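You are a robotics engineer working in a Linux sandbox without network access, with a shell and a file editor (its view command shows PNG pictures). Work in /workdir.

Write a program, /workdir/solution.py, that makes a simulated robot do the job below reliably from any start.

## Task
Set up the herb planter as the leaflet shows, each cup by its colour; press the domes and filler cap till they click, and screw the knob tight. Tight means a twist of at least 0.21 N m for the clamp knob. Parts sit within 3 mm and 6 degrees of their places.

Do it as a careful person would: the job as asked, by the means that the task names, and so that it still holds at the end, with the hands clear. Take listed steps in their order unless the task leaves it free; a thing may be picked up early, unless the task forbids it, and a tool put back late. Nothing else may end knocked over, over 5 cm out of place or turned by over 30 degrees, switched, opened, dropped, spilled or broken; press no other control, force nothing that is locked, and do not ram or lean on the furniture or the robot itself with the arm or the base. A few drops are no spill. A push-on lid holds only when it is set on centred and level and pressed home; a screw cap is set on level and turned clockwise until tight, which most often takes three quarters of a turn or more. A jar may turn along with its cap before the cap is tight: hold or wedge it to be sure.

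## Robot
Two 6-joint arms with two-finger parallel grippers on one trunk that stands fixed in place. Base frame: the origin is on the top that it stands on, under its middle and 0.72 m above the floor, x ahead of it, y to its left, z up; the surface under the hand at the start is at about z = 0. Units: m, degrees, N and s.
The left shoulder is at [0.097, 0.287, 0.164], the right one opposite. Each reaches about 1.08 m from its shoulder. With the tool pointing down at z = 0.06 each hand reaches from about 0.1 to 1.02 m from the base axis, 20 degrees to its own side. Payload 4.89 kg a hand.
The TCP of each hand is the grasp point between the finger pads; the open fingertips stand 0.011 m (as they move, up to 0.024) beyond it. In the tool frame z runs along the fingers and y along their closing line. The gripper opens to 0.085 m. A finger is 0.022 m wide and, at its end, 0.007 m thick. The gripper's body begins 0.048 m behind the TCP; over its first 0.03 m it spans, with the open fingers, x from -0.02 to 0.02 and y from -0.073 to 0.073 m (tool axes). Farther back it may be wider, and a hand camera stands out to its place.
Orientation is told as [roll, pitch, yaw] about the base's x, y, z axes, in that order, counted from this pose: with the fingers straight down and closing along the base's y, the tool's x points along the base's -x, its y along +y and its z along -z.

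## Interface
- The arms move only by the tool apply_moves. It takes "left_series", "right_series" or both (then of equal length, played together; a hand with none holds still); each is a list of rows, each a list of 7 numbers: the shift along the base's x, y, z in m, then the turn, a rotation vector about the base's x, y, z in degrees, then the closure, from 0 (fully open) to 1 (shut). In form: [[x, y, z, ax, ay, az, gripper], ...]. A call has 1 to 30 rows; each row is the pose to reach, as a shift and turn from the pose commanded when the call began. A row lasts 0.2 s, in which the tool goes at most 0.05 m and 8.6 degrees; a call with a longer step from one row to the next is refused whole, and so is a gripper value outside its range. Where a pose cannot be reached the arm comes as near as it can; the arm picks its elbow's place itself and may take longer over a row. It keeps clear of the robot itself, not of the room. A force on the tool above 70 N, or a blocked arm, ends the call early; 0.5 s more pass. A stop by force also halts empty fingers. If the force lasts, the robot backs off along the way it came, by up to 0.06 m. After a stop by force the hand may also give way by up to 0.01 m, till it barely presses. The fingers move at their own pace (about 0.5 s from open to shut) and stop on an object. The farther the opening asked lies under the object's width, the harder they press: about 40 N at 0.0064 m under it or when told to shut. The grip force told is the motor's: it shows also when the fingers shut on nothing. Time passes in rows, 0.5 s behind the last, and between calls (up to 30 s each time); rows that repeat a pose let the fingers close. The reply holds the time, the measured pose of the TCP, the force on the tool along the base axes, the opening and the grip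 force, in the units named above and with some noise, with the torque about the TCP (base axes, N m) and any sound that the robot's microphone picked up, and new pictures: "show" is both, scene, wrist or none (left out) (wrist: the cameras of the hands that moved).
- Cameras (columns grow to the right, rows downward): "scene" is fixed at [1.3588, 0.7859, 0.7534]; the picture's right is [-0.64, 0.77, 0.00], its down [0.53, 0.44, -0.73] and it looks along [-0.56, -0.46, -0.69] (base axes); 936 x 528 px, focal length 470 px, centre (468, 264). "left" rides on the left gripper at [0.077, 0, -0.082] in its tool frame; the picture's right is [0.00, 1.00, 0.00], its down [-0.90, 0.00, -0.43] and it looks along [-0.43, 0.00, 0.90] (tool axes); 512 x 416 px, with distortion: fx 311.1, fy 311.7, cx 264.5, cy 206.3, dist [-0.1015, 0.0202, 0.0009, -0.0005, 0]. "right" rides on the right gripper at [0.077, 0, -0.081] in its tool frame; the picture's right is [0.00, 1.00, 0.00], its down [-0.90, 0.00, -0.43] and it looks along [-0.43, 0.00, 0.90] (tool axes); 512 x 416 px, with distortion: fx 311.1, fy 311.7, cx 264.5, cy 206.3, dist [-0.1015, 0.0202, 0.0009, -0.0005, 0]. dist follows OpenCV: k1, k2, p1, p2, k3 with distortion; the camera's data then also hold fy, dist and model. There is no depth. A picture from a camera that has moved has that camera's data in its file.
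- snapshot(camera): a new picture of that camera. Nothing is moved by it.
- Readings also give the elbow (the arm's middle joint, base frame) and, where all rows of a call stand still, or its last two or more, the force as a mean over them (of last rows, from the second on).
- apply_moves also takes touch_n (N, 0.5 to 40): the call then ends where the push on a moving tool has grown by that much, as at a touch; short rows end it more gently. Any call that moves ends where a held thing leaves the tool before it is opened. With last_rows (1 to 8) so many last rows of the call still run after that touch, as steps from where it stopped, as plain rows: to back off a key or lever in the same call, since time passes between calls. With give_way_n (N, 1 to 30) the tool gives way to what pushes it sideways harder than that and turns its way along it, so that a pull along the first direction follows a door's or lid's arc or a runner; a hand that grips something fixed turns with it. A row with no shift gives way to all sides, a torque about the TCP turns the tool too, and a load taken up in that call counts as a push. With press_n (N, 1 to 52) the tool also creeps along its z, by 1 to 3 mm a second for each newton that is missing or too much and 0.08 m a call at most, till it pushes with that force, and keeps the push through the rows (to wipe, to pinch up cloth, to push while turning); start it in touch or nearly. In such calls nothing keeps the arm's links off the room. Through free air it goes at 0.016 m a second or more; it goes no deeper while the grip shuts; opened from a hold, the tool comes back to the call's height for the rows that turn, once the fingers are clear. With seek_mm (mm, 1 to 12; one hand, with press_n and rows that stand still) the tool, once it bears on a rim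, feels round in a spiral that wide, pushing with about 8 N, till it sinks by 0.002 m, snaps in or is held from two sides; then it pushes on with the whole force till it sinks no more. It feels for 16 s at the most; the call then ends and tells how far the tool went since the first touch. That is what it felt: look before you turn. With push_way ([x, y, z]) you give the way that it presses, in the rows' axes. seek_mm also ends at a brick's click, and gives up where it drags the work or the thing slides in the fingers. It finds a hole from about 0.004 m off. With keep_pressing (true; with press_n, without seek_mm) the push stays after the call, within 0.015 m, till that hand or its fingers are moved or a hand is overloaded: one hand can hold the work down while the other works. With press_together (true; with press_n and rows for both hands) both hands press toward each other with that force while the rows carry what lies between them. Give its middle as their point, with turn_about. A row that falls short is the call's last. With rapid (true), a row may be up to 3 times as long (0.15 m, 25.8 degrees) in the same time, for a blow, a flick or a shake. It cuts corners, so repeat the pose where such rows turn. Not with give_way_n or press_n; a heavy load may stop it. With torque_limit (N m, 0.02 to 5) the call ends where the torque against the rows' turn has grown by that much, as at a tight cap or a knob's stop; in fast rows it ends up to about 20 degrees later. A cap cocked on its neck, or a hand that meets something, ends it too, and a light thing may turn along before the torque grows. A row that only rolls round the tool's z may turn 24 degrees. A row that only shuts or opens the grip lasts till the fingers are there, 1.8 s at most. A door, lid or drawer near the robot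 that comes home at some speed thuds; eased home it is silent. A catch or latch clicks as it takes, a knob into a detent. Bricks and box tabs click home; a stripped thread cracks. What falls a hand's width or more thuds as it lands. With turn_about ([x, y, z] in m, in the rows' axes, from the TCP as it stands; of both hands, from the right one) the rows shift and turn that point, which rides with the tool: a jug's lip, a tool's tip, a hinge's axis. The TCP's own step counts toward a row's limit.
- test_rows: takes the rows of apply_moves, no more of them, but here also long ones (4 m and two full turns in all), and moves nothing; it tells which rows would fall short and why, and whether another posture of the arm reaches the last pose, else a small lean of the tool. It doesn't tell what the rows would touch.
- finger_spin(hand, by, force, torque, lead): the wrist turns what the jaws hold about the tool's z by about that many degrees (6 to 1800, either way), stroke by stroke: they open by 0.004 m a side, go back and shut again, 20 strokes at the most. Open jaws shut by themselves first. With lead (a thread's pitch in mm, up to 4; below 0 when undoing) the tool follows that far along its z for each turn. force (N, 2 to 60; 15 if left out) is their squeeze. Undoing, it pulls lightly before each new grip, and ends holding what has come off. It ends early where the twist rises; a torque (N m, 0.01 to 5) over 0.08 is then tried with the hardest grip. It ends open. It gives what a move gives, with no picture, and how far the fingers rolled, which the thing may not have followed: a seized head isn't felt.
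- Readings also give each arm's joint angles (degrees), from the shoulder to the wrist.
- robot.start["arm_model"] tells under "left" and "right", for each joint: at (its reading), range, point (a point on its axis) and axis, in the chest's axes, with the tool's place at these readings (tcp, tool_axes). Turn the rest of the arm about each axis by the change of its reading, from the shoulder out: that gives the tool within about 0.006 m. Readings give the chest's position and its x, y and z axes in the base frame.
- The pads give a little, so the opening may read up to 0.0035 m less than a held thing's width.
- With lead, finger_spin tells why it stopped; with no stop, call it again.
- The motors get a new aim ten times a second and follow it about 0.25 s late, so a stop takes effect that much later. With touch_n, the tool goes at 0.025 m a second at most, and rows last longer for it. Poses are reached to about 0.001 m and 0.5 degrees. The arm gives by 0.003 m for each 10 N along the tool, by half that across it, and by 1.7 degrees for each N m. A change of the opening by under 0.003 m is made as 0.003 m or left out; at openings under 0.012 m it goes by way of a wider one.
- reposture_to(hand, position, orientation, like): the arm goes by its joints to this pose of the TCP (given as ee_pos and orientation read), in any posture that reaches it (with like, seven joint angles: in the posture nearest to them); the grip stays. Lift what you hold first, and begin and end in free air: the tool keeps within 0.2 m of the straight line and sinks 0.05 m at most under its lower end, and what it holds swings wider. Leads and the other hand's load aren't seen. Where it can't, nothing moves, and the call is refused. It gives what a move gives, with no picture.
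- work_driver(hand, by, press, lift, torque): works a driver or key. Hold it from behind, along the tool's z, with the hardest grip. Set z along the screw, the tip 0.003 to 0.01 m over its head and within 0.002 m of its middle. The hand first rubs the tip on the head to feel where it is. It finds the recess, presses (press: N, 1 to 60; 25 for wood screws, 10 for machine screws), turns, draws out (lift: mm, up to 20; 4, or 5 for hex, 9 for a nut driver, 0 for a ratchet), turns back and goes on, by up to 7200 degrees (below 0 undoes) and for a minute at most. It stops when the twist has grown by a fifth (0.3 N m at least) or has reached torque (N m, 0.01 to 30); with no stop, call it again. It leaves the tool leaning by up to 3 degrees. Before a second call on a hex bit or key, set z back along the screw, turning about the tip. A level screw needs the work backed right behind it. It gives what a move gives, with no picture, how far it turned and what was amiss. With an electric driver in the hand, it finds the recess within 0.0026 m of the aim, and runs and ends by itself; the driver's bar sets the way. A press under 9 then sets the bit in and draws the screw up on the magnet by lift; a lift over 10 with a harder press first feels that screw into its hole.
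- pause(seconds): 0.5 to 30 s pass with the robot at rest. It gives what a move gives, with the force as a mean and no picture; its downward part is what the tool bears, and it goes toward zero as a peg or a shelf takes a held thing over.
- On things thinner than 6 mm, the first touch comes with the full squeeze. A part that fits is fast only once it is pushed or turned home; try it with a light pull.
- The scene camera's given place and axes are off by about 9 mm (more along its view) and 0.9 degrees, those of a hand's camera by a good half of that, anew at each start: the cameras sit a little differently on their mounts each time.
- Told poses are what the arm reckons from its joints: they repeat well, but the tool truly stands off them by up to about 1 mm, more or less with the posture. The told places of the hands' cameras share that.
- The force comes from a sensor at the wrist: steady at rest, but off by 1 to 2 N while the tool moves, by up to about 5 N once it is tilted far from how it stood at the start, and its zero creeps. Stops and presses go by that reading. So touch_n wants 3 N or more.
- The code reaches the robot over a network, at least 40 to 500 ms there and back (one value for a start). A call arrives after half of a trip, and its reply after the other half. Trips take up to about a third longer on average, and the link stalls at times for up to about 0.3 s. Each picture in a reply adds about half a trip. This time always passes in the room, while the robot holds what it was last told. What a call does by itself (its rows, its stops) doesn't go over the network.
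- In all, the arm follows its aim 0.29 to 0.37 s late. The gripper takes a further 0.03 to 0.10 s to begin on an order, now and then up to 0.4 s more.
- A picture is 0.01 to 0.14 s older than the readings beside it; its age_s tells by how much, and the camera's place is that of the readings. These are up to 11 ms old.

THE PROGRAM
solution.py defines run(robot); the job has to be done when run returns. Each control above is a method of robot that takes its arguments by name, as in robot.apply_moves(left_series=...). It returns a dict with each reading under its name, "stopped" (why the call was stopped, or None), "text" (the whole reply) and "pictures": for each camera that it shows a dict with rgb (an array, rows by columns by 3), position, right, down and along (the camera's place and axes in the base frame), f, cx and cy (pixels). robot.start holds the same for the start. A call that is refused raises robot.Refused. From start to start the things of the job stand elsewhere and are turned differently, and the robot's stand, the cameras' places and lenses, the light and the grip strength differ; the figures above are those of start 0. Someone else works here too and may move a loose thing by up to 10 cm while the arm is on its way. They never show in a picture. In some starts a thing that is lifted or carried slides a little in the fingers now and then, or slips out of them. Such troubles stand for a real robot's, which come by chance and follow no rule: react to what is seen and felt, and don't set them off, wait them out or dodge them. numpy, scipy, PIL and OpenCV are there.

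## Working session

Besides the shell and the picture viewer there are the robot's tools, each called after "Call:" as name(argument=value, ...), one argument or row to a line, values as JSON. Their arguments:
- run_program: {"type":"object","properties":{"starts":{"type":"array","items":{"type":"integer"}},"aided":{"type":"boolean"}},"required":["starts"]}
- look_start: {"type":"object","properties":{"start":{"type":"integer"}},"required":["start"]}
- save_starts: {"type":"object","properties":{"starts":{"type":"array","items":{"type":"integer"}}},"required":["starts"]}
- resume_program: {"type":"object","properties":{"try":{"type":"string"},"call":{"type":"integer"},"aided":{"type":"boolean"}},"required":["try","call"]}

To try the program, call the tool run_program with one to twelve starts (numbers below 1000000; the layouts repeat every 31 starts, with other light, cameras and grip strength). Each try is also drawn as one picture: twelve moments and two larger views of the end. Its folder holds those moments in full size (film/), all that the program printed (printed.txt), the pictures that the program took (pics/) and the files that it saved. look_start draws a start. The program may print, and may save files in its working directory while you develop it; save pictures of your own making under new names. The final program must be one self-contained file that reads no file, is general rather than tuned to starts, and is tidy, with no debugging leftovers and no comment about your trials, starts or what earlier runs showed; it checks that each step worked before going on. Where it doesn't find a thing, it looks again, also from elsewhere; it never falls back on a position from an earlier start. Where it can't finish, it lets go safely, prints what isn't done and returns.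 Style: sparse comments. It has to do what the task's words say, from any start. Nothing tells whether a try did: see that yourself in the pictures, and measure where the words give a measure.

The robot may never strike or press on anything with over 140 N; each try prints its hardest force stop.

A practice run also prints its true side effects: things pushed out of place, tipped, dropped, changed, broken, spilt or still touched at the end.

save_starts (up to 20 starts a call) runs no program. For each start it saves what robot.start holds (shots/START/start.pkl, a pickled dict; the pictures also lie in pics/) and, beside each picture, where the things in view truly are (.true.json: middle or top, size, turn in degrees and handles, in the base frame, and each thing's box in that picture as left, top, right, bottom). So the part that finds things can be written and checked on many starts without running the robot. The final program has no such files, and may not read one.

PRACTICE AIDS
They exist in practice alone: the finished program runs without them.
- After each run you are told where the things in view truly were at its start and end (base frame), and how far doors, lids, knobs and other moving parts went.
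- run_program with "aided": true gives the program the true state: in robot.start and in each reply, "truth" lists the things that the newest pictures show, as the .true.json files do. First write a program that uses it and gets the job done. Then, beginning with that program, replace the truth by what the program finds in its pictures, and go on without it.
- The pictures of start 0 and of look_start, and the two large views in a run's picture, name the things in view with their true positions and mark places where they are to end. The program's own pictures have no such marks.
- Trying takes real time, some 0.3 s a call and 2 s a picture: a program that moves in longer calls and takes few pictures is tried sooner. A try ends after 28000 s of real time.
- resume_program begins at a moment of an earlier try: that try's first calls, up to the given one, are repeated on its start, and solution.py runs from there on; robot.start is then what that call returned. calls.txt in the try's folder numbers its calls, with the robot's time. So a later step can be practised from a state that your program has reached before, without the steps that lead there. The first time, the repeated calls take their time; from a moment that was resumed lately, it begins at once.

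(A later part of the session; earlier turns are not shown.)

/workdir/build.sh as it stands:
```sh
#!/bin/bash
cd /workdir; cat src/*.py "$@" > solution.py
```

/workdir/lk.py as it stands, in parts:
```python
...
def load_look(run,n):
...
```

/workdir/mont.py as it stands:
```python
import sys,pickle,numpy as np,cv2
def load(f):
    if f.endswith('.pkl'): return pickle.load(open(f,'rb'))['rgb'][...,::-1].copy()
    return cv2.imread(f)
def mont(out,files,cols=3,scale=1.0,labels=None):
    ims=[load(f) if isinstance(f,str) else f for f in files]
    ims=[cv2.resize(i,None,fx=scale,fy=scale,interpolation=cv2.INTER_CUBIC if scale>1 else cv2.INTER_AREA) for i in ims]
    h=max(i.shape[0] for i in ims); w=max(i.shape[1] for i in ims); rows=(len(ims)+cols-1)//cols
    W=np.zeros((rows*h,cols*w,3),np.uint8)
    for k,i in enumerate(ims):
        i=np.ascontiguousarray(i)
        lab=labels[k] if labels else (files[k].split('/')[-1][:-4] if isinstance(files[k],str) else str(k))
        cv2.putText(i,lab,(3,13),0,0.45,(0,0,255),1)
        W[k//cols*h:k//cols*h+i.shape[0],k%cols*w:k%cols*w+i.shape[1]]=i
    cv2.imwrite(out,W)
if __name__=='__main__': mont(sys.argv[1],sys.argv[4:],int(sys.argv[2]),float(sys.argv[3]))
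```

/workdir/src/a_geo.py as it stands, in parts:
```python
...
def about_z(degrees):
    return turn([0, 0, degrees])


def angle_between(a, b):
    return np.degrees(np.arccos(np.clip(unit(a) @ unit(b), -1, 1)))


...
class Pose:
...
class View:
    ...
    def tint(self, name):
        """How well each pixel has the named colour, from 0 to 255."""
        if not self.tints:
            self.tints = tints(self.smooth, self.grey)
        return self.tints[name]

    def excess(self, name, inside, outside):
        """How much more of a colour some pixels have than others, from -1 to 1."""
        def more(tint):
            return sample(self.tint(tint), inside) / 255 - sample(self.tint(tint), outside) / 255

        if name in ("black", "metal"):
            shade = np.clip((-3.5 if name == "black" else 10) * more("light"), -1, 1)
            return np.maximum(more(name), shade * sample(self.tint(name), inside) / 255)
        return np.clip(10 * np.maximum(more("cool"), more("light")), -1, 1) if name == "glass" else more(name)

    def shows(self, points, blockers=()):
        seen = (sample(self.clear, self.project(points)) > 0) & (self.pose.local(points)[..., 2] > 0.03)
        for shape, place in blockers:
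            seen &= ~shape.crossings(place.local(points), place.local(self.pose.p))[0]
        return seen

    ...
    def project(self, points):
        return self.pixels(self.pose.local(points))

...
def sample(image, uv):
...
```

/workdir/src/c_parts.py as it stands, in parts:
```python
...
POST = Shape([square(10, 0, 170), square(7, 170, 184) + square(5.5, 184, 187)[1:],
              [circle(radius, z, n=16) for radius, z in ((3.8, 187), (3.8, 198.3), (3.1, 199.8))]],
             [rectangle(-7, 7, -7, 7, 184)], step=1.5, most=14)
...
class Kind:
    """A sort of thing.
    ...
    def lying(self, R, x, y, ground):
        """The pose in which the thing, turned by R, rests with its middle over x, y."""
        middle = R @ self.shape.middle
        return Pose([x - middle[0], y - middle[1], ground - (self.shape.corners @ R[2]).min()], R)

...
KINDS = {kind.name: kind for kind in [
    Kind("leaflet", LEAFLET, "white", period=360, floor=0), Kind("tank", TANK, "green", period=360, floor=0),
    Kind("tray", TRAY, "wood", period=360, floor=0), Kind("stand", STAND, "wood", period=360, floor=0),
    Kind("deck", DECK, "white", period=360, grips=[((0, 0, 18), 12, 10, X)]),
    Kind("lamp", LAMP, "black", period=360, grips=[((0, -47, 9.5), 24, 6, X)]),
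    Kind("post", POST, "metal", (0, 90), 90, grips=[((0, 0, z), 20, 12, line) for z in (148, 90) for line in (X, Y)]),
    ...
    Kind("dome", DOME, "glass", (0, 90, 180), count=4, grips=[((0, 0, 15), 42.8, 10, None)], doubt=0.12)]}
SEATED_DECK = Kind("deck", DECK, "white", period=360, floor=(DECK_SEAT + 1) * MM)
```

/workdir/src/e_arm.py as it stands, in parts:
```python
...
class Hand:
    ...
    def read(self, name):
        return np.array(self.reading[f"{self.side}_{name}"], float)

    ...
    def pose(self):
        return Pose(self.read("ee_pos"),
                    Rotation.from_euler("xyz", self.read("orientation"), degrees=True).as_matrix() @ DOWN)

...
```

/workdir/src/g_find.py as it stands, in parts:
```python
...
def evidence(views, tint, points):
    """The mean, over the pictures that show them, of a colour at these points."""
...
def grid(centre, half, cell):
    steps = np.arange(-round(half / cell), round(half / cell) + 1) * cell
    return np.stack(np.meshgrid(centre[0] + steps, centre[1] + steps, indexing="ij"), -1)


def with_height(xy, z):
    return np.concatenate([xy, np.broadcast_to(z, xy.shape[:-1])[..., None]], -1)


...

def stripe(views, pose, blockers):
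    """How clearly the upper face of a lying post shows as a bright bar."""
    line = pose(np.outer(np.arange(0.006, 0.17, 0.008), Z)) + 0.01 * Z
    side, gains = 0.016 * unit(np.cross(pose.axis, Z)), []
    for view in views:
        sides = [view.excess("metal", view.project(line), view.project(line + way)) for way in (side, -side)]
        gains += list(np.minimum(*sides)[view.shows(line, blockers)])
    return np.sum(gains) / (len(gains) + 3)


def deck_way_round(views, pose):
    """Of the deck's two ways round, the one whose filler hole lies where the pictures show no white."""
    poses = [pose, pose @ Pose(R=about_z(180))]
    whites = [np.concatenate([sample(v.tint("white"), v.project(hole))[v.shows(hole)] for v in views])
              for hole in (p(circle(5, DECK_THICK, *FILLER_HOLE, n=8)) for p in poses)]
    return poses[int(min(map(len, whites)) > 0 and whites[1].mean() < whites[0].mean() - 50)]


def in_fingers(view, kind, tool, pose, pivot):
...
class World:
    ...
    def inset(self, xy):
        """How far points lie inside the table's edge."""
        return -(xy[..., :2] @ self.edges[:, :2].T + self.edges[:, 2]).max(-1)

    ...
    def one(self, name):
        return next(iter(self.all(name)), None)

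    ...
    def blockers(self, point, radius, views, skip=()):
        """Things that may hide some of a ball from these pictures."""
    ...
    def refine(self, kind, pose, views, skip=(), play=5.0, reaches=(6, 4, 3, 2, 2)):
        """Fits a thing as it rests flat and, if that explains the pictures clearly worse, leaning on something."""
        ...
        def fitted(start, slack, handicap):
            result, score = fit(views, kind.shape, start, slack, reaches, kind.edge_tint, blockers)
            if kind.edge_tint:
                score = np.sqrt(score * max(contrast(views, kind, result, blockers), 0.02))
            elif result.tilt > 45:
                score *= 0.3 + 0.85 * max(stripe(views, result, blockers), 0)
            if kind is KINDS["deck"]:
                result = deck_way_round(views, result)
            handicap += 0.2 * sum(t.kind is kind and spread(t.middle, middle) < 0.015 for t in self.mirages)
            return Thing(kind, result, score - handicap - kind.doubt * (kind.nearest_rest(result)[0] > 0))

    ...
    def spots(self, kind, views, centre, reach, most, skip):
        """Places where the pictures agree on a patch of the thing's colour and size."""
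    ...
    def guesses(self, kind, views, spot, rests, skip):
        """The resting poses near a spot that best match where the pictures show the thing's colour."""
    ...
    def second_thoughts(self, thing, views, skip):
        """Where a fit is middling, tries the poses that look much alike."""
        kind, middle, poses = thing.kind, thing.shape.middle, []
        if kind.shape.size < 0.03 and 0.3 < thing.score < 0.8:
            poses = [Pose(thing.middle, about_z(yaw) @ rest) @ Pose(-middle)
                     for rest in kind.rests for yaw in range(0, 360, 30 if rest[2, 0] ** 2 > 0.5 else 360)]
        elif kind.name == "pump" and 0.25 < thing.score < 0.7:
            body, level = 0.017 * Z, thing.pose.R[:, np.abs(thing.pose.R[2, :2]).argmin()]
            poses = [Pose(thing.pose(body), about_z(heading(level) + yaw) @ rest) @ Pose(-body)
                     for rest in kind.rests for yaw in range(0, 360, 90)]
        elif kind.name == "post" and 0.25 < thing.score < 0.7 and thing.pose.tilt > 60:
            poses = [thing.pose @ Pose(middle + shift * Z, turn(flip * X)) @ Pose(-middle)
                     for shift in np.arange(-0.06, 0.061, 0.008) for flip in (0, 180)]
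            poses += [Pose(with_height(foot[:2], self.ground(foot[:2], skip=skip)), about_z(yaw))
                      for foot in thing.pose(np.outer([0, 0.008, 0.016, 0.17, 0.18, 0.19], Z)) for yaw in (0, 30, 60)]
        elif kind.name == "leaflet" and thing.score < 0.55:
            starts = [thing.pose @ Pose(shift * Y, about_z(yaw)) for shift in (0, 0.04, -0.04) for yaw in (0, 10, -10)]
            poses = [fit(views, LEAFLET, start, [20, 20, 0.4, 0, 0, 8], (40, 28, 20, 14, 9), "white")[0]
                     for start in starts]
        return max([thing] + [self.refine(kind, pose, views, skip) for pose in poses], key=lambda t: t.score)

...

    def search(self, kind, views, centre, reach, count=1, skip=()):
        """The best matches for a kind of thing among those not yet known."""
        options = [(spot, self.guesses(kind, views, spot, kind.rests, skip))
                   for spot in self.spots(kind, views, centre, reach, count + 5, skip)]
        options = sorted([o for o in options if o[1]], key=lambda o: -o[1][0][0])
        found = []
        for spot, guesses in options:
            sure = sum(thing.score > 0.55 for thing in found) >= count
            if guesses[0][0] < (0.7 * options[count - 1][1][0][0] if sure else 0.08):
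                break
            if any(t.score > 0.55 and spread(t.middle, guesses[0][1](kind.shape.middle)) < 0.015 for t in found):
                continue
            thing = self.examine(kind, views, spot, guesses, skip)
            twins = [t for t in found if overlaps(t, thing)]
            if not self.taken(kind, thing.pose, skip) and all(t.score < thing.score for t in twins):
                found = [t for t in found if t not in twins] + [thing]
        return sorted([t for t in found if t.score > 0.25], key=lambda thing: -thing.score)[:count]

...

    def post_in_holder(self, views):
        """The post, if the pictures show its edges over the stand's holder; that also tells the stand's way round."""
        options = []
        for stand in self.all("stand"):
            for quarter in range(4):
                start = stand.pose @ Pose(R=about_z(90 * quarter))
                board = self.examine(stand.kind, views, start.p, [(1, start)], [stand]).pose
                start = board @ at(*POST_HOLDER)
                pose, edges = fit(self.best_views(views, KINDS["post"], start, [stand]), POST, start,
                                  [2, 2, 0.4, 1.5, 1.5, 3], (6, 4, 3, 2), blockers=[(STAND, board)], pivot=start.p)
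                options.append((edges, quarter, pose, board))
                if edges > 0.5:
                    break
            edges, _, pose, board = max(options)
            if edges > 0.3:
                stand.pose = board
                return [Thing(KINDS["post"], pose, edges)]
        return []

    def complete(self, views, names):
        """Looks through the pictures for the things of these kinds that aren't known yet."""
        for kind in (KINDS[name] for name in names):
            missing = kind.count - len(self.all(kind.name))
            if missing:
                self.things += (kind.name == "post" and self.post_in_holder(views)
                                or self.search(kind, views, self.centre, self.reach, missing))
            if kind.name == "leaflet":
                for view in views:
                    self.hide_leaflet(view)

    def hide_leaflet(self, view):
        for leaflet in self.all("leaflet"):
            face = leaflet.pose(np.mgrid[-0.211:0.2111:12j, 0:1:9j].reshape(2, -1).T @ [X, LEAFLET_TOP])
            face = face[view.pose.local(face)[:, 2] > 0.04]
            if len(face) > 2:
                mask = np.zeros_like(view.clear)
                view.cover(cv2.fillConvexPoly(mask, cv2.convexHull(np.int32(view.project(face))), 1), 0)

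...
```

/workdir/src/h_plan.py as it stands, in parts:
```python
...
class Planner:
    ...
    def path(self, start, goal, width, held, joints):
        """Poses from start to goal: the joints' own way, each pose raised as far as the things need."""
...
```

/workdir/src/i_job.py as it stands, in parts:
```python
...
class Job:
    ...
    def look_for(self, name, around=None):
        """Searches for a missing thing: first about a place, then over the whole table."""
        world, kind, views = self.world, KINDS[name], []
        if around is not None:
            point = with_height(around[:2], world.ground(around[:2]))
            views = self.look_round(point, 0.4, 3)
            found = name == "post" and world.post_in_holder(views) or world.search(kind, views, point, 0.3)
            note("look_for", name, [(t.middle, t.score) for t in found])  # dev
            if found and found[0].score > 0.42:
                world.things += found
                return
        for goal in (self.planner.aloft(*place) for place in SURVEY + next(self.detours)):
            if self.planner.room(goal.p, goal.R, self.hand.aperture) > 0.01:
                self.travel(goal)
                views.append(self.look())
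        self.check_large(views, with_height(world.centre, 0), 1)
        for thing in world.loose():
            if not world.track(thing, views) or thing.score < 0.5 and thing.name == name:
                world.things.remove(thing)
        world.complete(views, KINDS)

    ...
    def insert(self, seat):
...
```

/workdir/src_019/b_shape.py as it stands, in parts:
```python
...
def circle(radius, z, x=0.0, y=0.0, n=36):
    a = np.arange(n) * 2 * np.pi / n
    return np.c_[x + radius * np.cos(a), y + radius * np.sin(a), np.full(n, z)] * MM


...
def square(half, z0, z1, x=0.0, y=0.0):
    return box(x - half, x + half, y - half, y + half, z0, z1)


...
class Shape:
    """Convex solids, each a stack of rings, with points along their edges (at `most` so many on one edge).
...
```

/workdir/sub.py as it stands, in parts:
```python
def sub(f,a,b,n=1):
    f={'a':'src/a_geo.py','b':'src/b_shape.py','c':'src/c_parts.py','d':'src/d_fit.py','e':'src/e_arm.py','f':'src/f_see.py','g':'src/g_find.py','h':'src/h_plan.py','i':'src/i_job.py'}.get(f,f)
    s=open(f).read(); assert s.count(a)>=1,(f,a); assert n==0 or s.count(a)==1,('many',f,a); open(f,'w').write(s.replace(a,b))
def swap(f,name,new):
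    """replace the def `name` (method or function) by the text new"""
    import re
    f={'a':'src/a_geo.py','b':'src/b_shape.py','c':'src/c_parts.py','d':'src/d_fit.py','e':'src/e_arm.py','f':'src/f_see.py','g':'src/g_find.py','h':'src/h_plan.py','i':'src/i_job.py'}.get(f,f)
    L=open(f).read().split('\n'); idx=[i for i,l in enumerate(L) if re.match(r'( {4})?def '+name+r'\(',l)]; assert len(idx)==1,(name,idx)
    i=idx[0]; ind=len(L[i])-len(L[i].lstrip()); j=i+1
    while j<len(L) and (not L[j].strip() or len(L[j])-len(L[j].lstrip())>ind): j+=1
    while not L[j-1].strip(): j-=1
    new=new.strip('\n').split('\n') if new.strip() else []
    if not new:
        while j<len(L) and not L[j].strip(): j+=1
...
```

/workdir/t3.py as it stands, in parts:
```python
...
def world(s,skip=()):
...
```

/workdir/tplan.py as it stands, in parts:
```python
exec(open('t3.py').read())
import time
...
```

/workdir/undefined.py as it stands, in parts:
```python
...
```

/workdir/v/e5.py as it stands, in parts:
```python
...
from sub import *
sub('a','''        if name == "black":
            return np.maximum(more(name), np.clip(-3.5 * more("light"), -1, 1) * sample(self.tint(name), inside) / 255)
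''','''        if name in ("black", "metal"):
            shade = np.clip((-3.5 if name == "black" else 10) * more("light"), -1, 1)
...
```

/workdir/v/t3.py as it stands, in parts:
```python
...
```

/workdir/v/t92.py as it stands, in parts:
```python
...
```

View /workdir/v/m.png

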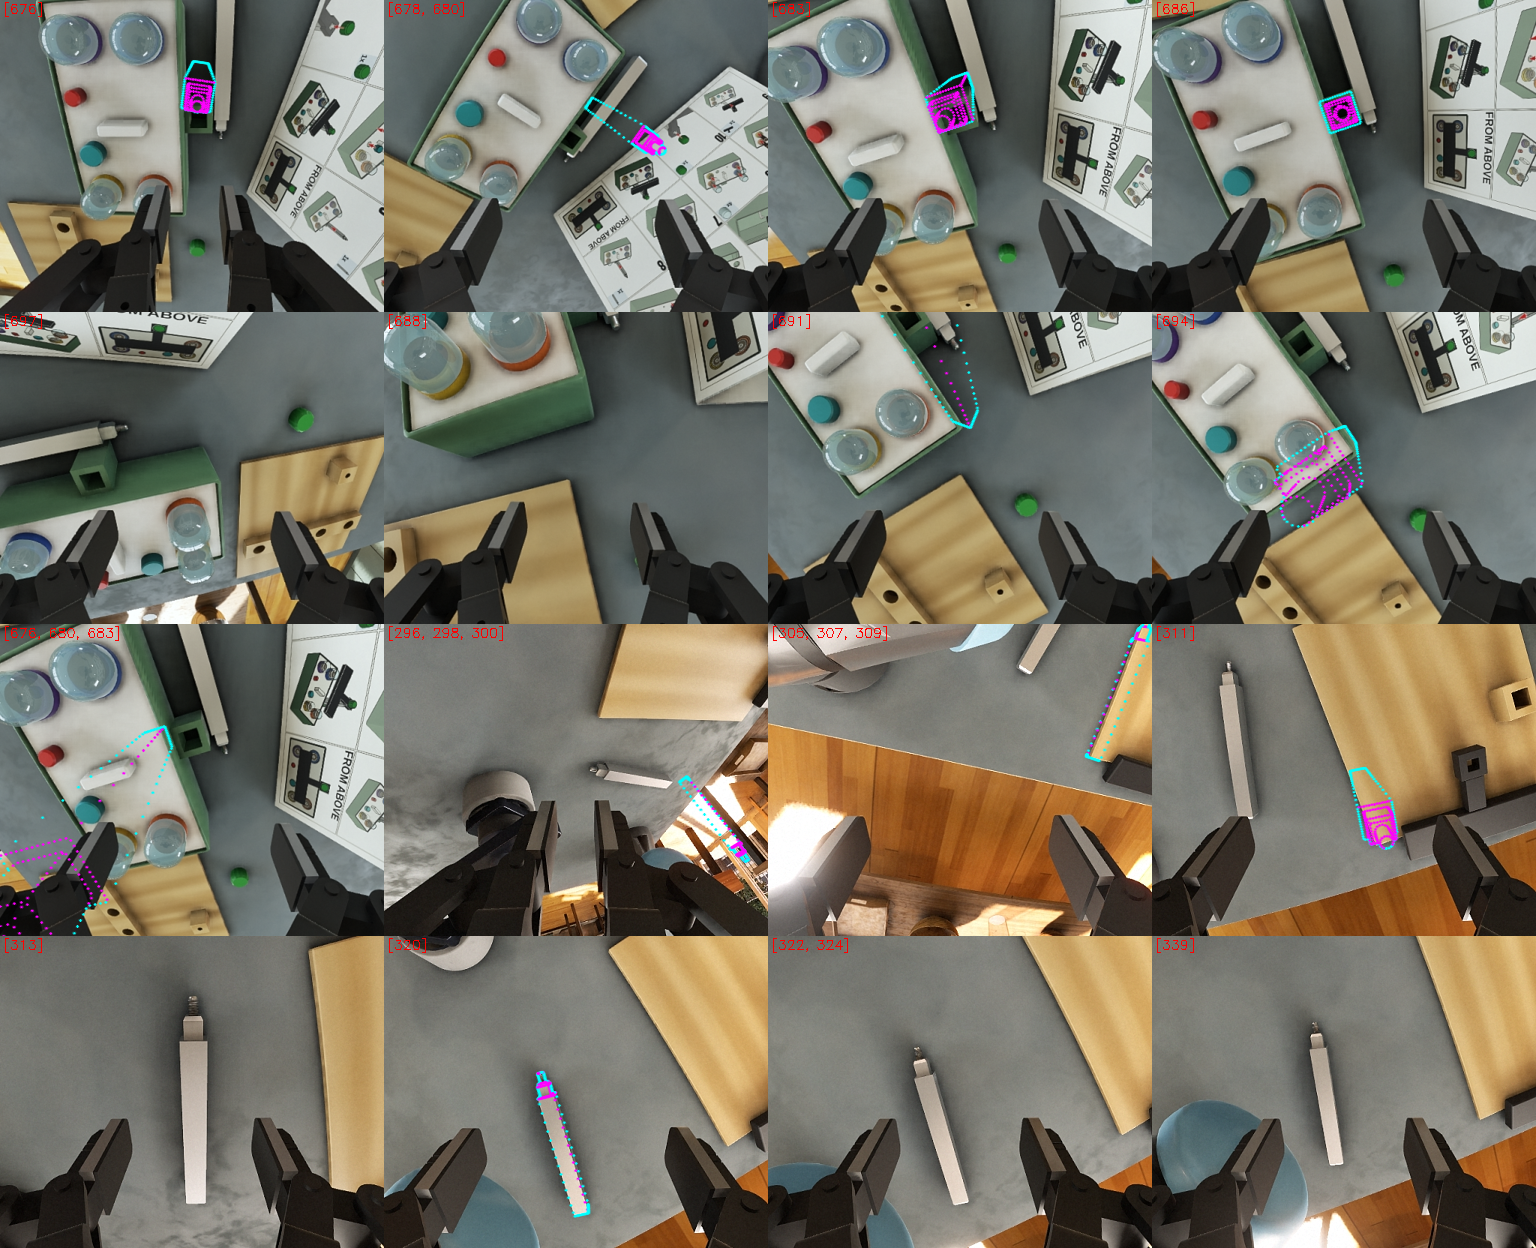

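```bash
cd /workdir && cat > v/e7.py <<'EOF'
import sys; sys.path.insert(0,'/workdir')
from sub import *
sub('a','''        if name in ("black", "metal"):
            shade = np.clip((-3.5 if name == "black" else 10) * more("light"), -1, 1)
            return np.maximum(more(name), shade * sample(self.tint(name), inside) / 255)
''','''        if name == "black":
            return np.maximum(more(name), np.clip(-3.5 * more("light"), -1, 1) * sample(self.tint(name), inside) / 255)
''')
swap('g','stripe','''
def stripe(views, pose, blockers):
    """How clearly a face of the post shows as an even, grey bar, unlike what lies on either side of it."""
    gains = []
    for view in views:
        faces = [[]]
        for normal in circle(10, 0, n=4) @ pose.R.T:
            line = pose(np.outer(np.arange(0.006, 0.17, 0.008), Z)) + normal
            line, side = line[view.shows(line, blockers)], 1.5 * np.cross(normal, pose.axis)
            if len(line) and angle_between(normal, view.pose.p - line[0]) < 80:
                bar, *sides = (np.log((sample(view.smooth, view.project(line + way)) + 4) / view.grey)
                               for way in (0, side, -side))
                uneven = np.abs(bar - np.median(bar, 0)).max(1)
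                unlike = np.abs(bar - sides).max(2).min(0) - uneven / 2
                faces.append(list(np.clip(8 * unlike, 0, 1) * (np.ptp(bar, axis=1) < 0.45)))
        gains += max(faces, key=lambda face: (sum(face), len(face)))
    return (sum(gains) + 1) / (len(gains) + 4)
''')
EOF
python v/e7.py; cat > v/t93.py <<'EOF'
exec(open('lk.py').read().split("if __name__")[0])
out=[]
for f in sorted(glob.glob('runs/01[7-9]_*/log.txt')):
    run=f.split('/')[1]; prev=[]
    if run=='019_start202': continue
    for l in open(f):
        w=l.split()
        if len(w)>3 and w[2]=='grip': prev=[]
        if len(w)>3 and w[2]=='sight' and w[3]=='post':
            v,W,T,h=load_look(run,int(w[0])); W.hide_leaflet(v); t=W.one('post'); prev.append(v)
            out.append((round(stripe(prev,t.pose,W.blockers(t.middle,.1,prev,[t])),2),run[-3:],w[0],len(prev),w[-1]))
for o in sorted(out): print(*o,end=' | ')
EOF
python v/t93.py
```

```text
0.02 136 89 2 0.78 | 0.02 142 105 2 0.62 | 0.05 136 87 1 0.73 | 0.05 140 220 1 0.79 | 0.05 142 103 1 0.72 | 0.05 209 452 1 0.71 | 0.13 199 452 2 0.80 | 0.19 199 450 1 0.79 | 0.2 139 91 2 0.79 | 0.23 205 773 2 0.81 | 0.24 191 125 2 0.85 | 0.25 129 557 2 0.74 | 0.25 141 79 2 0.79 | 0.25 208 430 2 0.81 | 0.26 200 813 2 0.78 | 0.27 134 464 2 0.78 | 0.27 138 78 2 0.83 | 0.28 130 460 2 0.74 | 0.28 204 470 2 0.78 | 0.29 132 428 2 0.82 | 0.3 135 483 2 0.79 | 0.36 144 106 1 0.80 | 0.38 139 89 1 0.78 | 0.4 143 178 2 0.82 | 0.43 144 108 2 0.83 | 0.43 191 123 1 0.83 | 0.43 205 771 1 0.77 | 0.45 140 222 2 0.79 | 0.45 141 77 1 0.76 | 0.45 209 454 2 0.77 | 0.46 131 467 2 0.78 | 0.46 200 811 1 0.79 | 0.47 208 428 1 0.81 | 0.49 129 555 1 0.73 | 0.49 204 468 1 0.78 | 0.5 134 462 1 0.72 | 0.51 130 458 1 0.73 | 0.51 131 465 1 0.78 | 0.51 138 76 1 0.81 | 0.52 128 443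 2 0.80 | 0.52 155 122 2 0.80 | 0.53 132 426 1 0.80 | 0.54 128 441 1 0.76 | 0.54 133 486 1 0.72 | 0.55 133 488 2 0.79 | 0.55 135 481 1 0.78 | 0.55 160 118 1 0.78 | 0.55 203 498 1 0.73 | 0.55 206 512 1 0.81 | 0.55 206 514 2 0.81 | 0.57 127 453 1 0.72 | 0.57 160 120 2 0.81 | 0.59 137 118 1 0.78 | 0.59 155 120 1 0.80 | 0.59 203 500 2 0.77 | 0.6 125 564 1 0.78 | 0.6 125 566 2 0.79 | 0.67 201 453 2 0.79 | 0.68 137 120 2 0.81 | 0.68 201 451 1 0.78 | 0.73 127 455 2 0.73 | 0.73 143 176 1 0.81 | 0.75 198 446 1 0.77 | 0.82 198 448 2 0.81 | 
```

```bash
cd /workdir && cat > v/e8.py <<'EOF'
import sys; sys.path.insert(0,'/workdir')
from sub import *
sub('g','''            elif result.tilt > 45:
                score *= 0.3 + 0.85 * max(stripe(views, result, blockers), 0)
''','')
sub('g','''kind.name == "post" and 0.25 < thing.score < 0.7 and''','''kind.name == "post" and thing.score < 0.7 and''')
sub('g','''    def search(self, kind, views, centre, reach, count=1, skip=()):
        """The best matches for a kind of thing among those not yet known."""
        options = [(spot, self.guesses(kind, views, spot, kind.rests, skip))
                   for spot in self.spots(kind, views, centre, reach, count + 5, skip)]
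''','''    def examine_post(self, views, poses, skip):
        """The best fit of the post, which has no colour of its own: first its shaft is found, then its ends."""
        def shaft(thing):
            return stripe(views, thing.pose, self.blockers(thing.middle, POST.radius, views, skip))

        fits = sorted((self.refine(SHAFT, pose, views, skip, 10, (14, 9, 6, 4, 3)) for pose in poses), key=shaft)
        posts = [self.second_thoughts(self.refine(KINDS["post"], t.pose, views, skip), views, skip) for t in fits[-2:]]
        for post in posts:
            post.score *= min(0.3 + shaft(post), 1)
        return [post for post in sorted(posts, key=lambda t: -t.score)[:1] if post.score > 0.25]

    def search(self, kind, views, centre, reach, count=1, skip=()):
        """The best matches for a kind of thing among those not yet known."""
        options = [(spot, self.guesses(kind, views, spot, kind.rests, skip))
                   for spot in self.spots(kind, views, centre, reach, 12 if kind.name == "post" else count + 5, skip)]
        if kind.name == "post":
            return self.examine_post(views, [pose for _, guesses in options for _, pose in guesses], skip)
''')
sub('c','''SEATED_DECK = ''','''SHAFT = Kind("post", Shape([square(10, 0, 170)], step=6), "metal", (0, 90), 90)
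SEATED_DECK = ''')
EOF
python v/e8.py; python v/t92.py
```

```text
019_start202 [676] [(array([464., 442.,  10.]), 90, 46, 0.7)] 6s
019_start202 [678, 680] [(array([464., 442.,  10.]), 90, 46, 0.79)] 7s
019_start202 [683] [(array([566., 466.,  87.]), 90, 46, 0.37)] 4s
019_start202 [686] [(array([463., 442.,  10.]), 89, 46, 0.7)] 3s
019_start202 [697] [] 2s
019_start202 [688] [] 1s
019_start202 [691] [] 2s
019_start202 [694] [] 3s
019_start202 [676, 680, 683] [(array([464., 442.,  10.]), 90, 46, 0.77)] 9s
014_start5 [296, 298, 300] [(array([ 184., -147.,   10.]), 90, 120, 0.7)] 7s
014_start5 [305, 307, 309] [(array([ 197., -170.,   10.]), 90, -60, 0.33)] 5s
014_start5 [311] [(array([ 183., -147.,   10.]), 90, 120, 0.79)] 3s
014_start5 [313] [(array([ 182., -169.,    9.]), 92, -69, 0.32)] 2s
014_start5 [320] [(array([ 184., -239.,   10.]), 90, 117, 0.74)] 3s
014_start5 [322, 324] [(array([ 184., -239.,   10.]), 90, 117, 0.73)] 1s
014_start5 [339] [(array([262., -60.,  18.]), 90, -44, 0.33)] 5s
```

View /workdir/v/m.png

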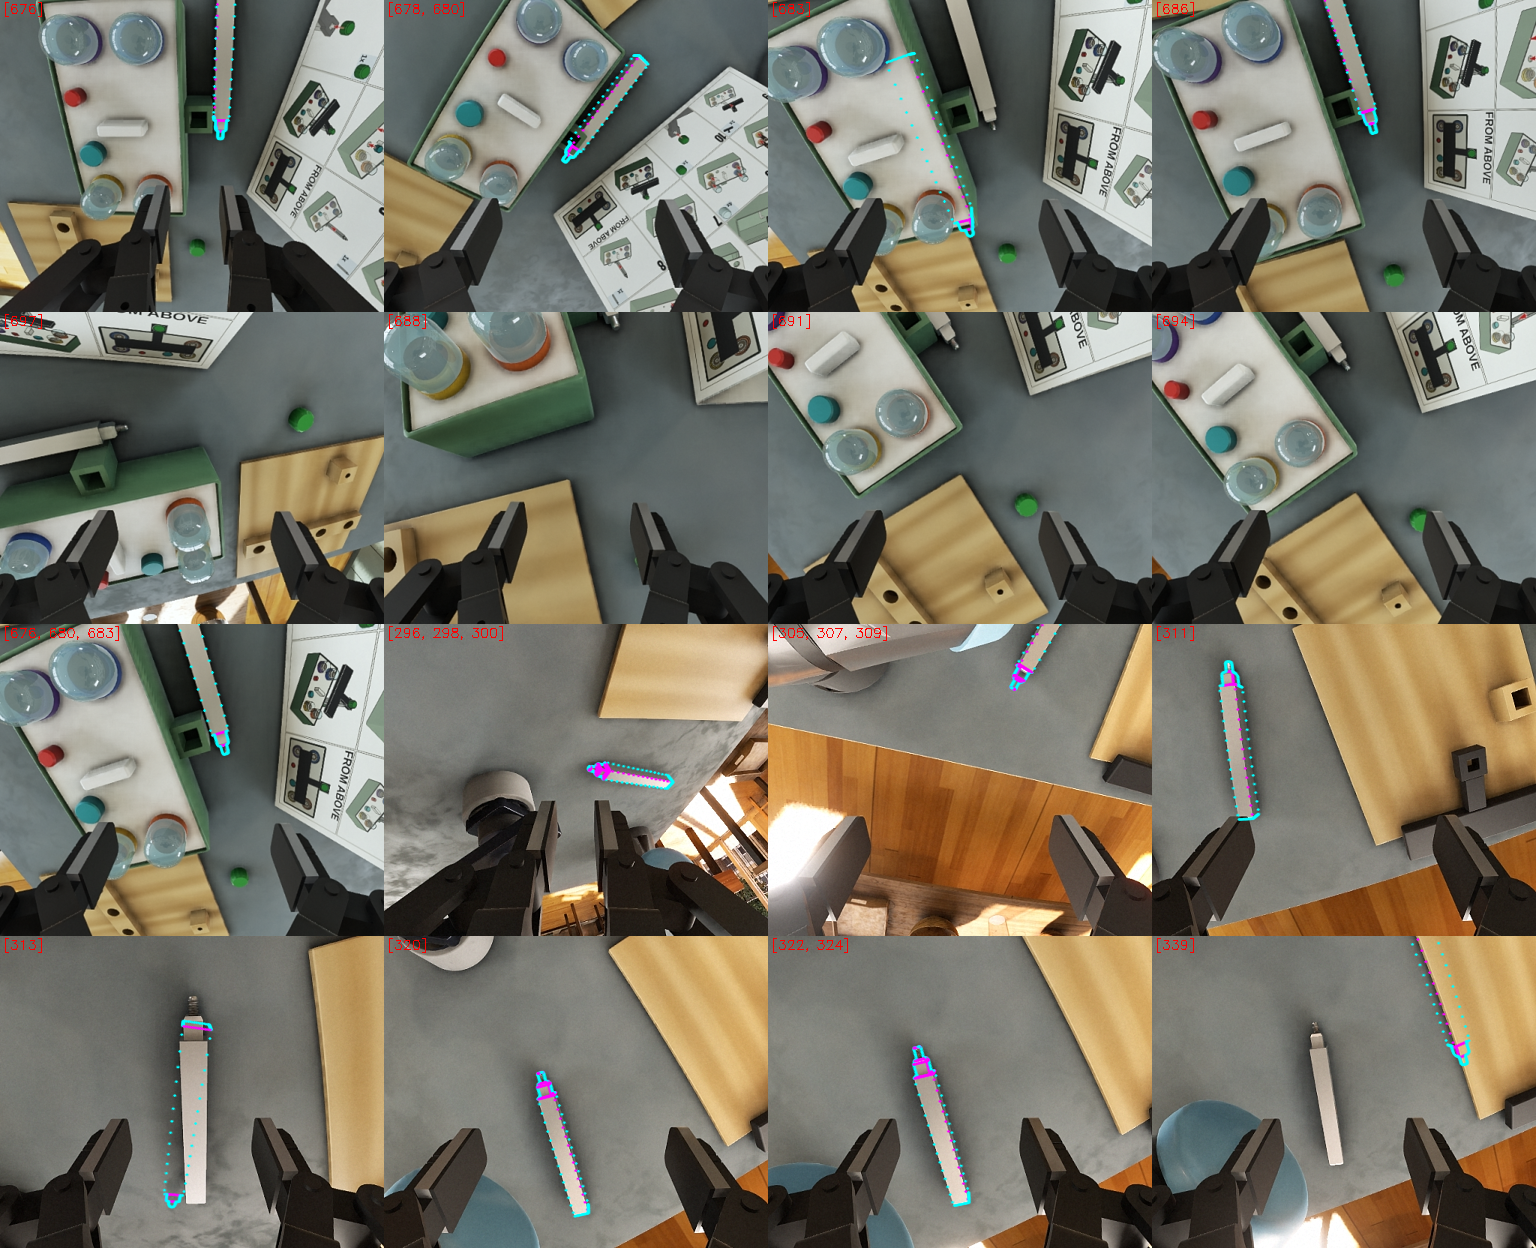

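```bash
cd /workdir && cat > v/e9.py <<'EOF'
import sys; sys.path.insert(0,'/workdir')
from sub import *
sub('g','''            poses += [Pose(with_height(foot[:2], self.ground(foot[:2], skip=skip)), about_z(yaw))
                      for foot in thing.pose(np.outer([0, 0.008, 0.016, 0.17, 0.18, 0.19], Z)) for yaw in (0, 30, 60)]
''','')
swap('g','examine_post','''
    def bars(self, views, centre, reach):
        """Poses of a lying shaft where the pictures, laid flat, show a bright bar."""
        xy, cells = grid(centre, reach, 0.004), with_height(grid((0, 0), 22, 1), 0)
        ground, yaws, ridges = self.ground(xy), range(0, 180, 4), []
        tops = with_height(xy, ground + 0.02)
        bright = evidence(views, "metal", tops) + 4 * evidence(views, "light", tops)
        for along, across, _ in (np.moveaxis(cells @ about_z(yaw), -1, 0) for yaw in yaws):
            lines = [(np.abs(along) < 20) & (np.abs(across - offset) < 1.1) for offset in (0, 4, -4)]
            middle, *sides = (cv2.filter2D(bright, -1, line / line.sum()) for line in lines)
            ridges.append(middle - np.maximum(*sides))
        ridge, yaw = np.max(ridges, 0), np.take(yaws, np.argmax(ridges, 0))
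        peaks = (ridge == ndimage.maximum_filter(ridge, 15)) & (self.inset(xy) > -0.02)
        found = sorted(zip(-ridge[peaks], yaw[peaks], *xy[peaks].T, ground[peaks]))
        return [SHAFT.lying(about_z(yaw) @ SHAFT.rests[1], *place) for _, yaw, *place in found[:10]]

    def search_post(self, views, centre, reach, skip):
        """The best match for the post, which has no colour of its own: first its shaft is found, then its ends."""
        def shaft(thing):
            return stripe(views, thing.pose, self.blockers(thing.middle, POST.radius, views, skip))

        poses = self.bars(views, centre, reach) + [pose for spot in self.spots(SHAFT, views, centre, reach, 6, skip)
                                                   for _, pose in self.guesses(SHAFT, views, spot, [np.eye(3)], skip)]
        fits = sorted((self.refine(SHAFT, pose, views, skip, 10, (14, 9, 6, 4, 3)) for pose in poses), key=shaft)
        posts = [self.second_thoughts(self.refine(KINDS["post"], t.pose, views, skip), views, skip) for t in fits[-3:]]
        for post in posts:
            post.score *= min(0.3 + shaft(post), 1)
        return [post for post in sorted(posts, key=lambda t: -t.score)[:1] if post.score > 0.35]
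''')
sub('g','''        options = [(spot, self.guesses(kind, views, spot, kind.rests, skip))
                   for spot in self.spots(kind, views, centre, reach, 12 if kind.name == "post" else count + 5, skip)]
        if kind.name == "post":
            return self.examine_post(views, [pose for _, guesses in options for _, pose in guesses], skip)
''','''        if kind.name == "post":
            return self.post_in_holder(views, skip) or self.search_post(views, centre, reach, skip)
        options = [(spot, self.guesses(kind, views, spot, kind.rests, skip))
                   for spot in self.spots(kind, views, centre, reach, count + 5, skip)]
''')
sub('g','def post_in_holder(self, views):','def post_in_holder(self, views, skip):')
sub('g','''[(1, start)], [stand]).pose''','''[(1, start)], [stand, *skip]).pose''')
sub('g','''KINDS["post"], start, [stand]), POST''','''KINDS["post"], start, [stand, *skip]), POST''')
sub('g','''                self.things += (kind.name == "post" and self.post_in_holder(views)
                                or self.search(kind, views, self.centre, self.reach, missing))
''','''                self.things += self.search(kind, views, self.centre, self.reach, missing)
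''')
sub('i','''found = name == "post" and world.post_in_holder(views) or world.search(kind, views, point, 0.3)''','''found = world.search(kind, views, point, 0.3)''')
EOF
python v/e9.py; python v/t92.py
```

```text
019_start202 [676] [(array([464., 442.,  10.]), 90, 46, 0.71)] 5s
019_start202 [678, 680] [(array([464., 442.,  10.]), 90, 46, 0.78)] 4s
019_start202 [683] [(array([464., 441.,  11.]), 90, 46, 0.71)] 2s
019_start202 [686] [(array([463., 442.,  11.]), 89, 46, 0.7)] 3s
019_start202 [697] [(array([463., 441.,  10.]), 90, 47, 0.64)] 2s
019_start202 [688] [] 1s
019_start202 [691] [] 1s
019_start202 [694] [(array([686., 466.,  87.]), 90, -42, 0.4)] 4s
019_start202 [676, 680, 683] [(array([464., 442.,  10.]), 90, 46, 0.77)] 7s
014_start5 [296, 298, 300] [(array([ 184., -147.,   10.]), 90, 120, 0.7)] 6s
014_start5 [305, 307, 309] [] 3s
014_start5 [311] [(array([ 183., -147.,   10.]), 90, 120, 0.79)] 2s
014_start5 [313] [(array([ 184., -146.,   10.]), 90, 120, 0.73)] 1s
014_start5 [320] [(array([ 184., -239.,   10.]), 90, 117, 0.74)] 5s
014_start5 [322, 324] [(array([ 184., -239.,   10.]), 90, 117, 0.73)] 6s
014_start5 [339] [(array([ 184., -239.,   11.]), 89, 117, 0.73)] 5s
```

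View /workdir/v/m.png

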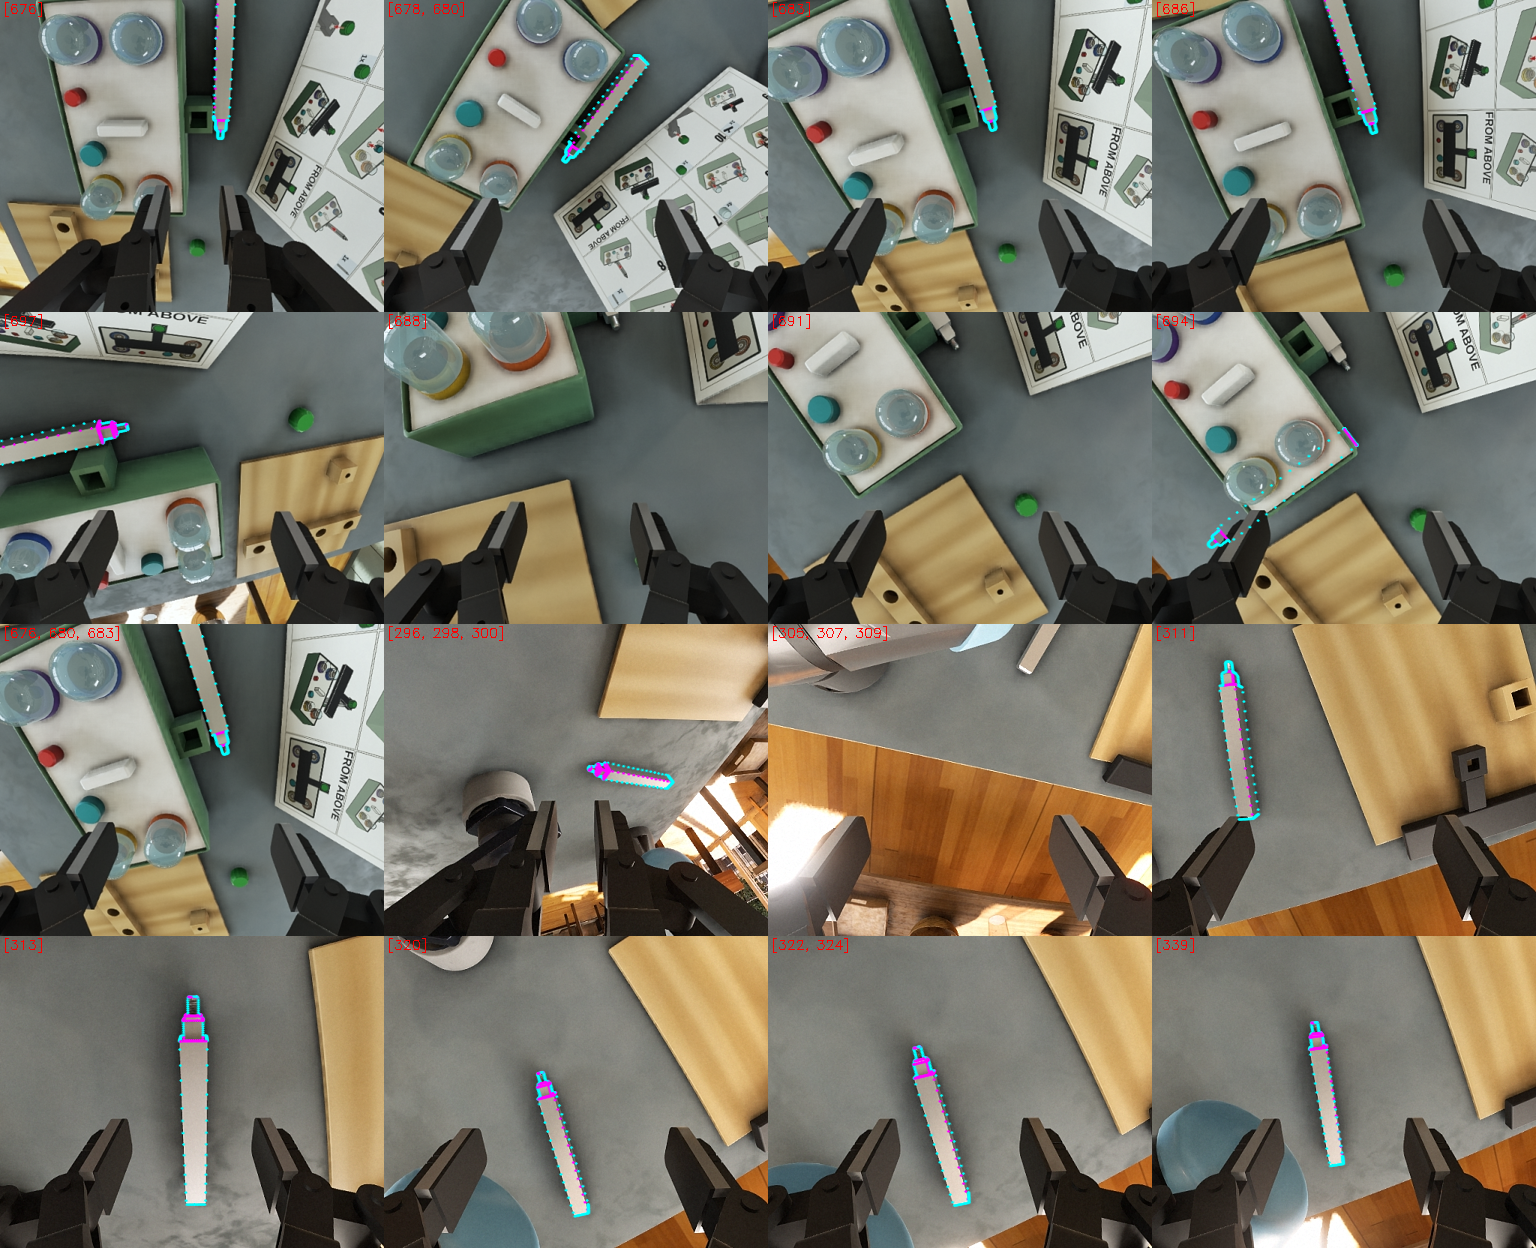

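```bash
cd /workdir && cat > v/e10.py <<'EOF'
import sys; sys.path.insert(0,'/workdir')
from sub import *
sub('g','if post.score > 0.35]','if post.score > 0.45]')
sub('g','''            if edges > 0.3:
                stand.pose''','''            if edges > (0.3 if len(views) > 3 else 0.5):
                stand.pose''')
EOF
python v/e10.py; sed -n 60,100p dev.py; ls v/world*.pkl | tr '\n' ' '; cat t3.py
```

```text
        print({k:round(float(v),2) for k,v in dims.items()},'med',np.median(np.abs(r[w>0])).round(2),'found',(w>0).mean().round(2))
        for g in groups: print('   ',g[1].p,round(g[1].yaw,2),round(g[1].tilt,2))
    return dims
STARTS=list(range(32))+[34,42]
def raw(s): return pickle.load(open(glob.glob(f'/workdir/runs/0[01][089]_start{s}/survey.pkl')[0],'rb'))
def truth(s):
    out=[]
    for f in glob.glob(f'/workdir/shots/{s%31}/**/*.true.json',recursive=True):
        for t in json.load(open(f))['things']:
            if not any(o['centre']==t['centre'] for o in out): out.append(t)
    return out
def old_mask(v):
    m=np.ones(v.clear.shape,np.uint8)
    cv2.fillPoly(m,[np.array([[0,416],[0,290],[50,290],[120,235],[165,235],[175,290],[135,385],[380,385],[350,290],[355,235],[400,235],[470,300],[512,300],[512,416]])],0)
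    m[:2]=0;m[-2:]=0;m[:,:2]=0;m[:,-2:]=0
    v.clear=m; return v
def survey(s):
    d=raw(s); m=Pose(*pickle.load(open('/workdir/mounts.pkl','rb'))[s]); vs=[]
    for p in d['pics']:
        v=View(p,m); v.cover(fingers(p['w']).silhouette(v,Pose(p['ee'],p['R'])),4); vs.append(v)
    g=table_grey(vs)
    for v in vs: v.grey=g
    return vs
NAMES={'planter tank':('tank',TANK),'water pump':('pump',PUMP),'planter deck':('deck',DECK),'seed pellet':('pellet',PELLET),'level stick':('stick',STICK),'lamp post':('post',POST),'grow lamp':('lamp',LAMP),'clear dome':('dome',DOME),**{c+' pod cup':(c,CUP) for c in CUP_HOLES}}
def true_pose(t):
    if t['name'] not in NAMES or t['tilt']>2: return None
    R=about_z(t['yaw']); off={'planter tank':-17,'grow lamp':47}.get(t['name'],0)
    return Pose(np.array([*t['centre'][:2],t['foot_top_z'][0]])+R@[0,off*MM,0],R)
v/world0.pkl v/world1.pkl v/world10.pkl v/world11.pkl v/world12.pkl v/world13.pkl v/world14.pkl v/world15.pkl v/world16.pkl v/world17.pkl v/world18.pkl v/world19.pkl v/world2.pkl v/world20.pkl v/world21.pkl v/world22.pkl v/world23.pkl v/world24.pkl v/world25.pkl v/world26.pkl v/world27.pkl v/world28.pkl v/world29.pkl v/world3.pkl v/world30.pkl v/world31.pkl v/world34.pkl v/world4.pkl v/world42.pkl v/world5.pkl v/world6.pkl v/world7.pkl v/world8.pkl v/world9.pkl exec(open('dev.py').read())
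BASE=np.array([.06,.42,.164])
def world(s,skip=()):
    W=World(BASE); th,W.edges=pickle.load(open(f'v/world{s}.pkl','rb')); W.things=[Thing(KINDS[n],Pose(p,R),sc) for n,p,R,sc in th if n not in skip]; return W
def tiles(W,vs,t,n=3,size=200):
    out=[]
    for v in W.best_views(vs,t.kind,t.pose,[t])[:n]: out.append(draw(v,[(t.shape,t.pose)],size=size,pad=25))
    return out+[np.zeros((size,size,3),np.uint8)]*(n-len(out))
def why(P,T,width,skip=()):
    q=P.arm.inverse(T.p,T.R)
    if np.isnan(q[0,0]): return 'IK'
    b=gripper_balls(width); _,_,l,r=P.arm.forward(q); c=np.vstack([T(b[:,:3]),l[0]]); r=np.r_[b[:,3],r+.004]; best=(9,)
    for t in P.world.things+[None]:
        if t in skip: continue
        d=(t.kind.body.distance(t.pose.local(c)) if t else c[:,2])-r; k=d.argmin()
        best=min(best,(round(float(d[k])*1e3,1),t.name if t else 'table',f'g{k}' if k<len(b) else f'l{k-len(b)}'))
    return best
```

```bash
cd /workdir && export OMP_NUM_THREADS=1 OPENBLAS_NUM_THREADS=1; (python tfind.py $(seq 0 2 30) 34 > v/fa.txt 2>&1 &) ; timeout 570 python tfind.py $(seq 1 2 31) 42 > v/fb.txt 2>&1; cat v/fa.txt v/fb.txt | cut -c1-220
```

```text
0 dz4.7 23s post0.73
2 dz3.1 22s post0.71
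4 dz0.6 21s post0.75
6 dz-0.7 23s post0.72 [dome [ 0  1 -3] t0/0 y0 0.75]
8 dz-0.1 20s post0.70
10 dz1.4 24s post0.77
12 dz0.6 24s post0.77 cap:tilt90
14 dz1.2 25s post0.81
16 dz2.6 28s post0.77
18 dz0.5 23s post0.69
20 dz-1.1 21s post0.77
22 dz0.7 21s post0.74
24 dz-0.8 24s post0.74
26 dz0.8 21s post0.72
28 dz2.5 20s post0.73 cap:tilt90
30 dz1.5 32s post0.68
34 dz-0.6 25s post0.76
1 dz-2.2 27s post0.76
3 dz1.2 21s post0.67
5 dz3.0 26s post0.78 cap:tilt90
7 dz-1.8 20s post0.76
9 dz0.3 25s post0.71
11 dz0.8 31s post0.74
13 dz3.4 28s post0.81
15 dz-0.4 25s post0.74
17 dz-0.6 25s post0.81
19 dz-0.0 30s post0.68
21 dz-0.6 24s post0.75
23 dz-1.4 27s post0.77
25 dz0.6 24s post0.82
27 dz0.3 26s stand:0.33 post0.76 [dome [ 0 -1 -3] t5/12 y0 0.72]
29 dz2.1 21s post0.75
31 dz-0.2 18s post0.68
42 dz-1.1 22s post0.76
```

```bash
cd /workdir && export OMP_NUM_THREADS=1 OPENBLAS_NUM_THREADS=1; (python tplan.py $(seq 0 2 30) > v/pa.txt 2>&1 &) ; timeout 575 python tplan.py $(seq 1 2 29) > v/pb.txt 2>&1; cat v/pa.txt v/pb.txt | cut -c1-260
```

```text
0 11s base gap16 [-0.31  0.33] pump(r0.99):back6,br6,r8 dome(r1.08):back6,br4
2 8s base gap15 [-0.36  0.14]
4 8s base gap16 [-0.37  0.23]
6 8s base gap14 [-0.35  0.25]
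8 9s base gap14 [-0.3  0.3]
10 9s base gap14 [-0.35  0.25]
12 9s base gap9 [-0.3   0.22]
14 11s base gap10 [-0.31  0.19]
16 13s base gap11 [-0.32  0.1 ]
18 11s base gap14 [-0.32  0.28]
20 8s base gap16 [-0.37  0.21]
22 8s base gap12 [-0.33  0.2 ]
24 9s base gap13 [-0.34  0.16]
26 8s base gap9 [-0.3   0.22]
1 8s base gap9 [-0.31  0.2 ]
3 9s base gap12 [-0.32  0.26]
5 8s base gap12 [-0.32  0.26]
7 8s base gap11 [-0.31  0.25]
9 8s base gap20 [-0.41  0.16]
11 10s base gap10 [-0.31  0.22]
13 9s base gap14 [-0.3  0.3]
15 8s base gap8 [-0.29  0.23]
17 10s base gap11 [-0.3   0.27]
19 14s base gap11 [-0.32  0.19] dome(r1.07):back2,bl2,br2
21 9s base gap12 [-0.33  0.1 ]
23 8s base gap9 [-0.3   0.16]
25 7s base gap13 [-0.31  0.28]
27 8s base gap9 [-0.3   0.22]
29 8s base gap18 [-0.39  0.23]
```

```bash
cd /workdir && sleep 15; tail -2 v/pa.txt; ./build.sh devrun.py && python undefined.py solution.py | grep -v "^long" | head -20; python -c "
import ast;ast.parse(open('solution.py').read())"; rm -rf src_021; cp -r src src_021
```

```text
28 9s base gap12 [-0.29  0.28]
30 10s base gap10 [-0.31  0.14]
undefined set()
unused {'sys', 'real_survey'}
unused attrs set()
```

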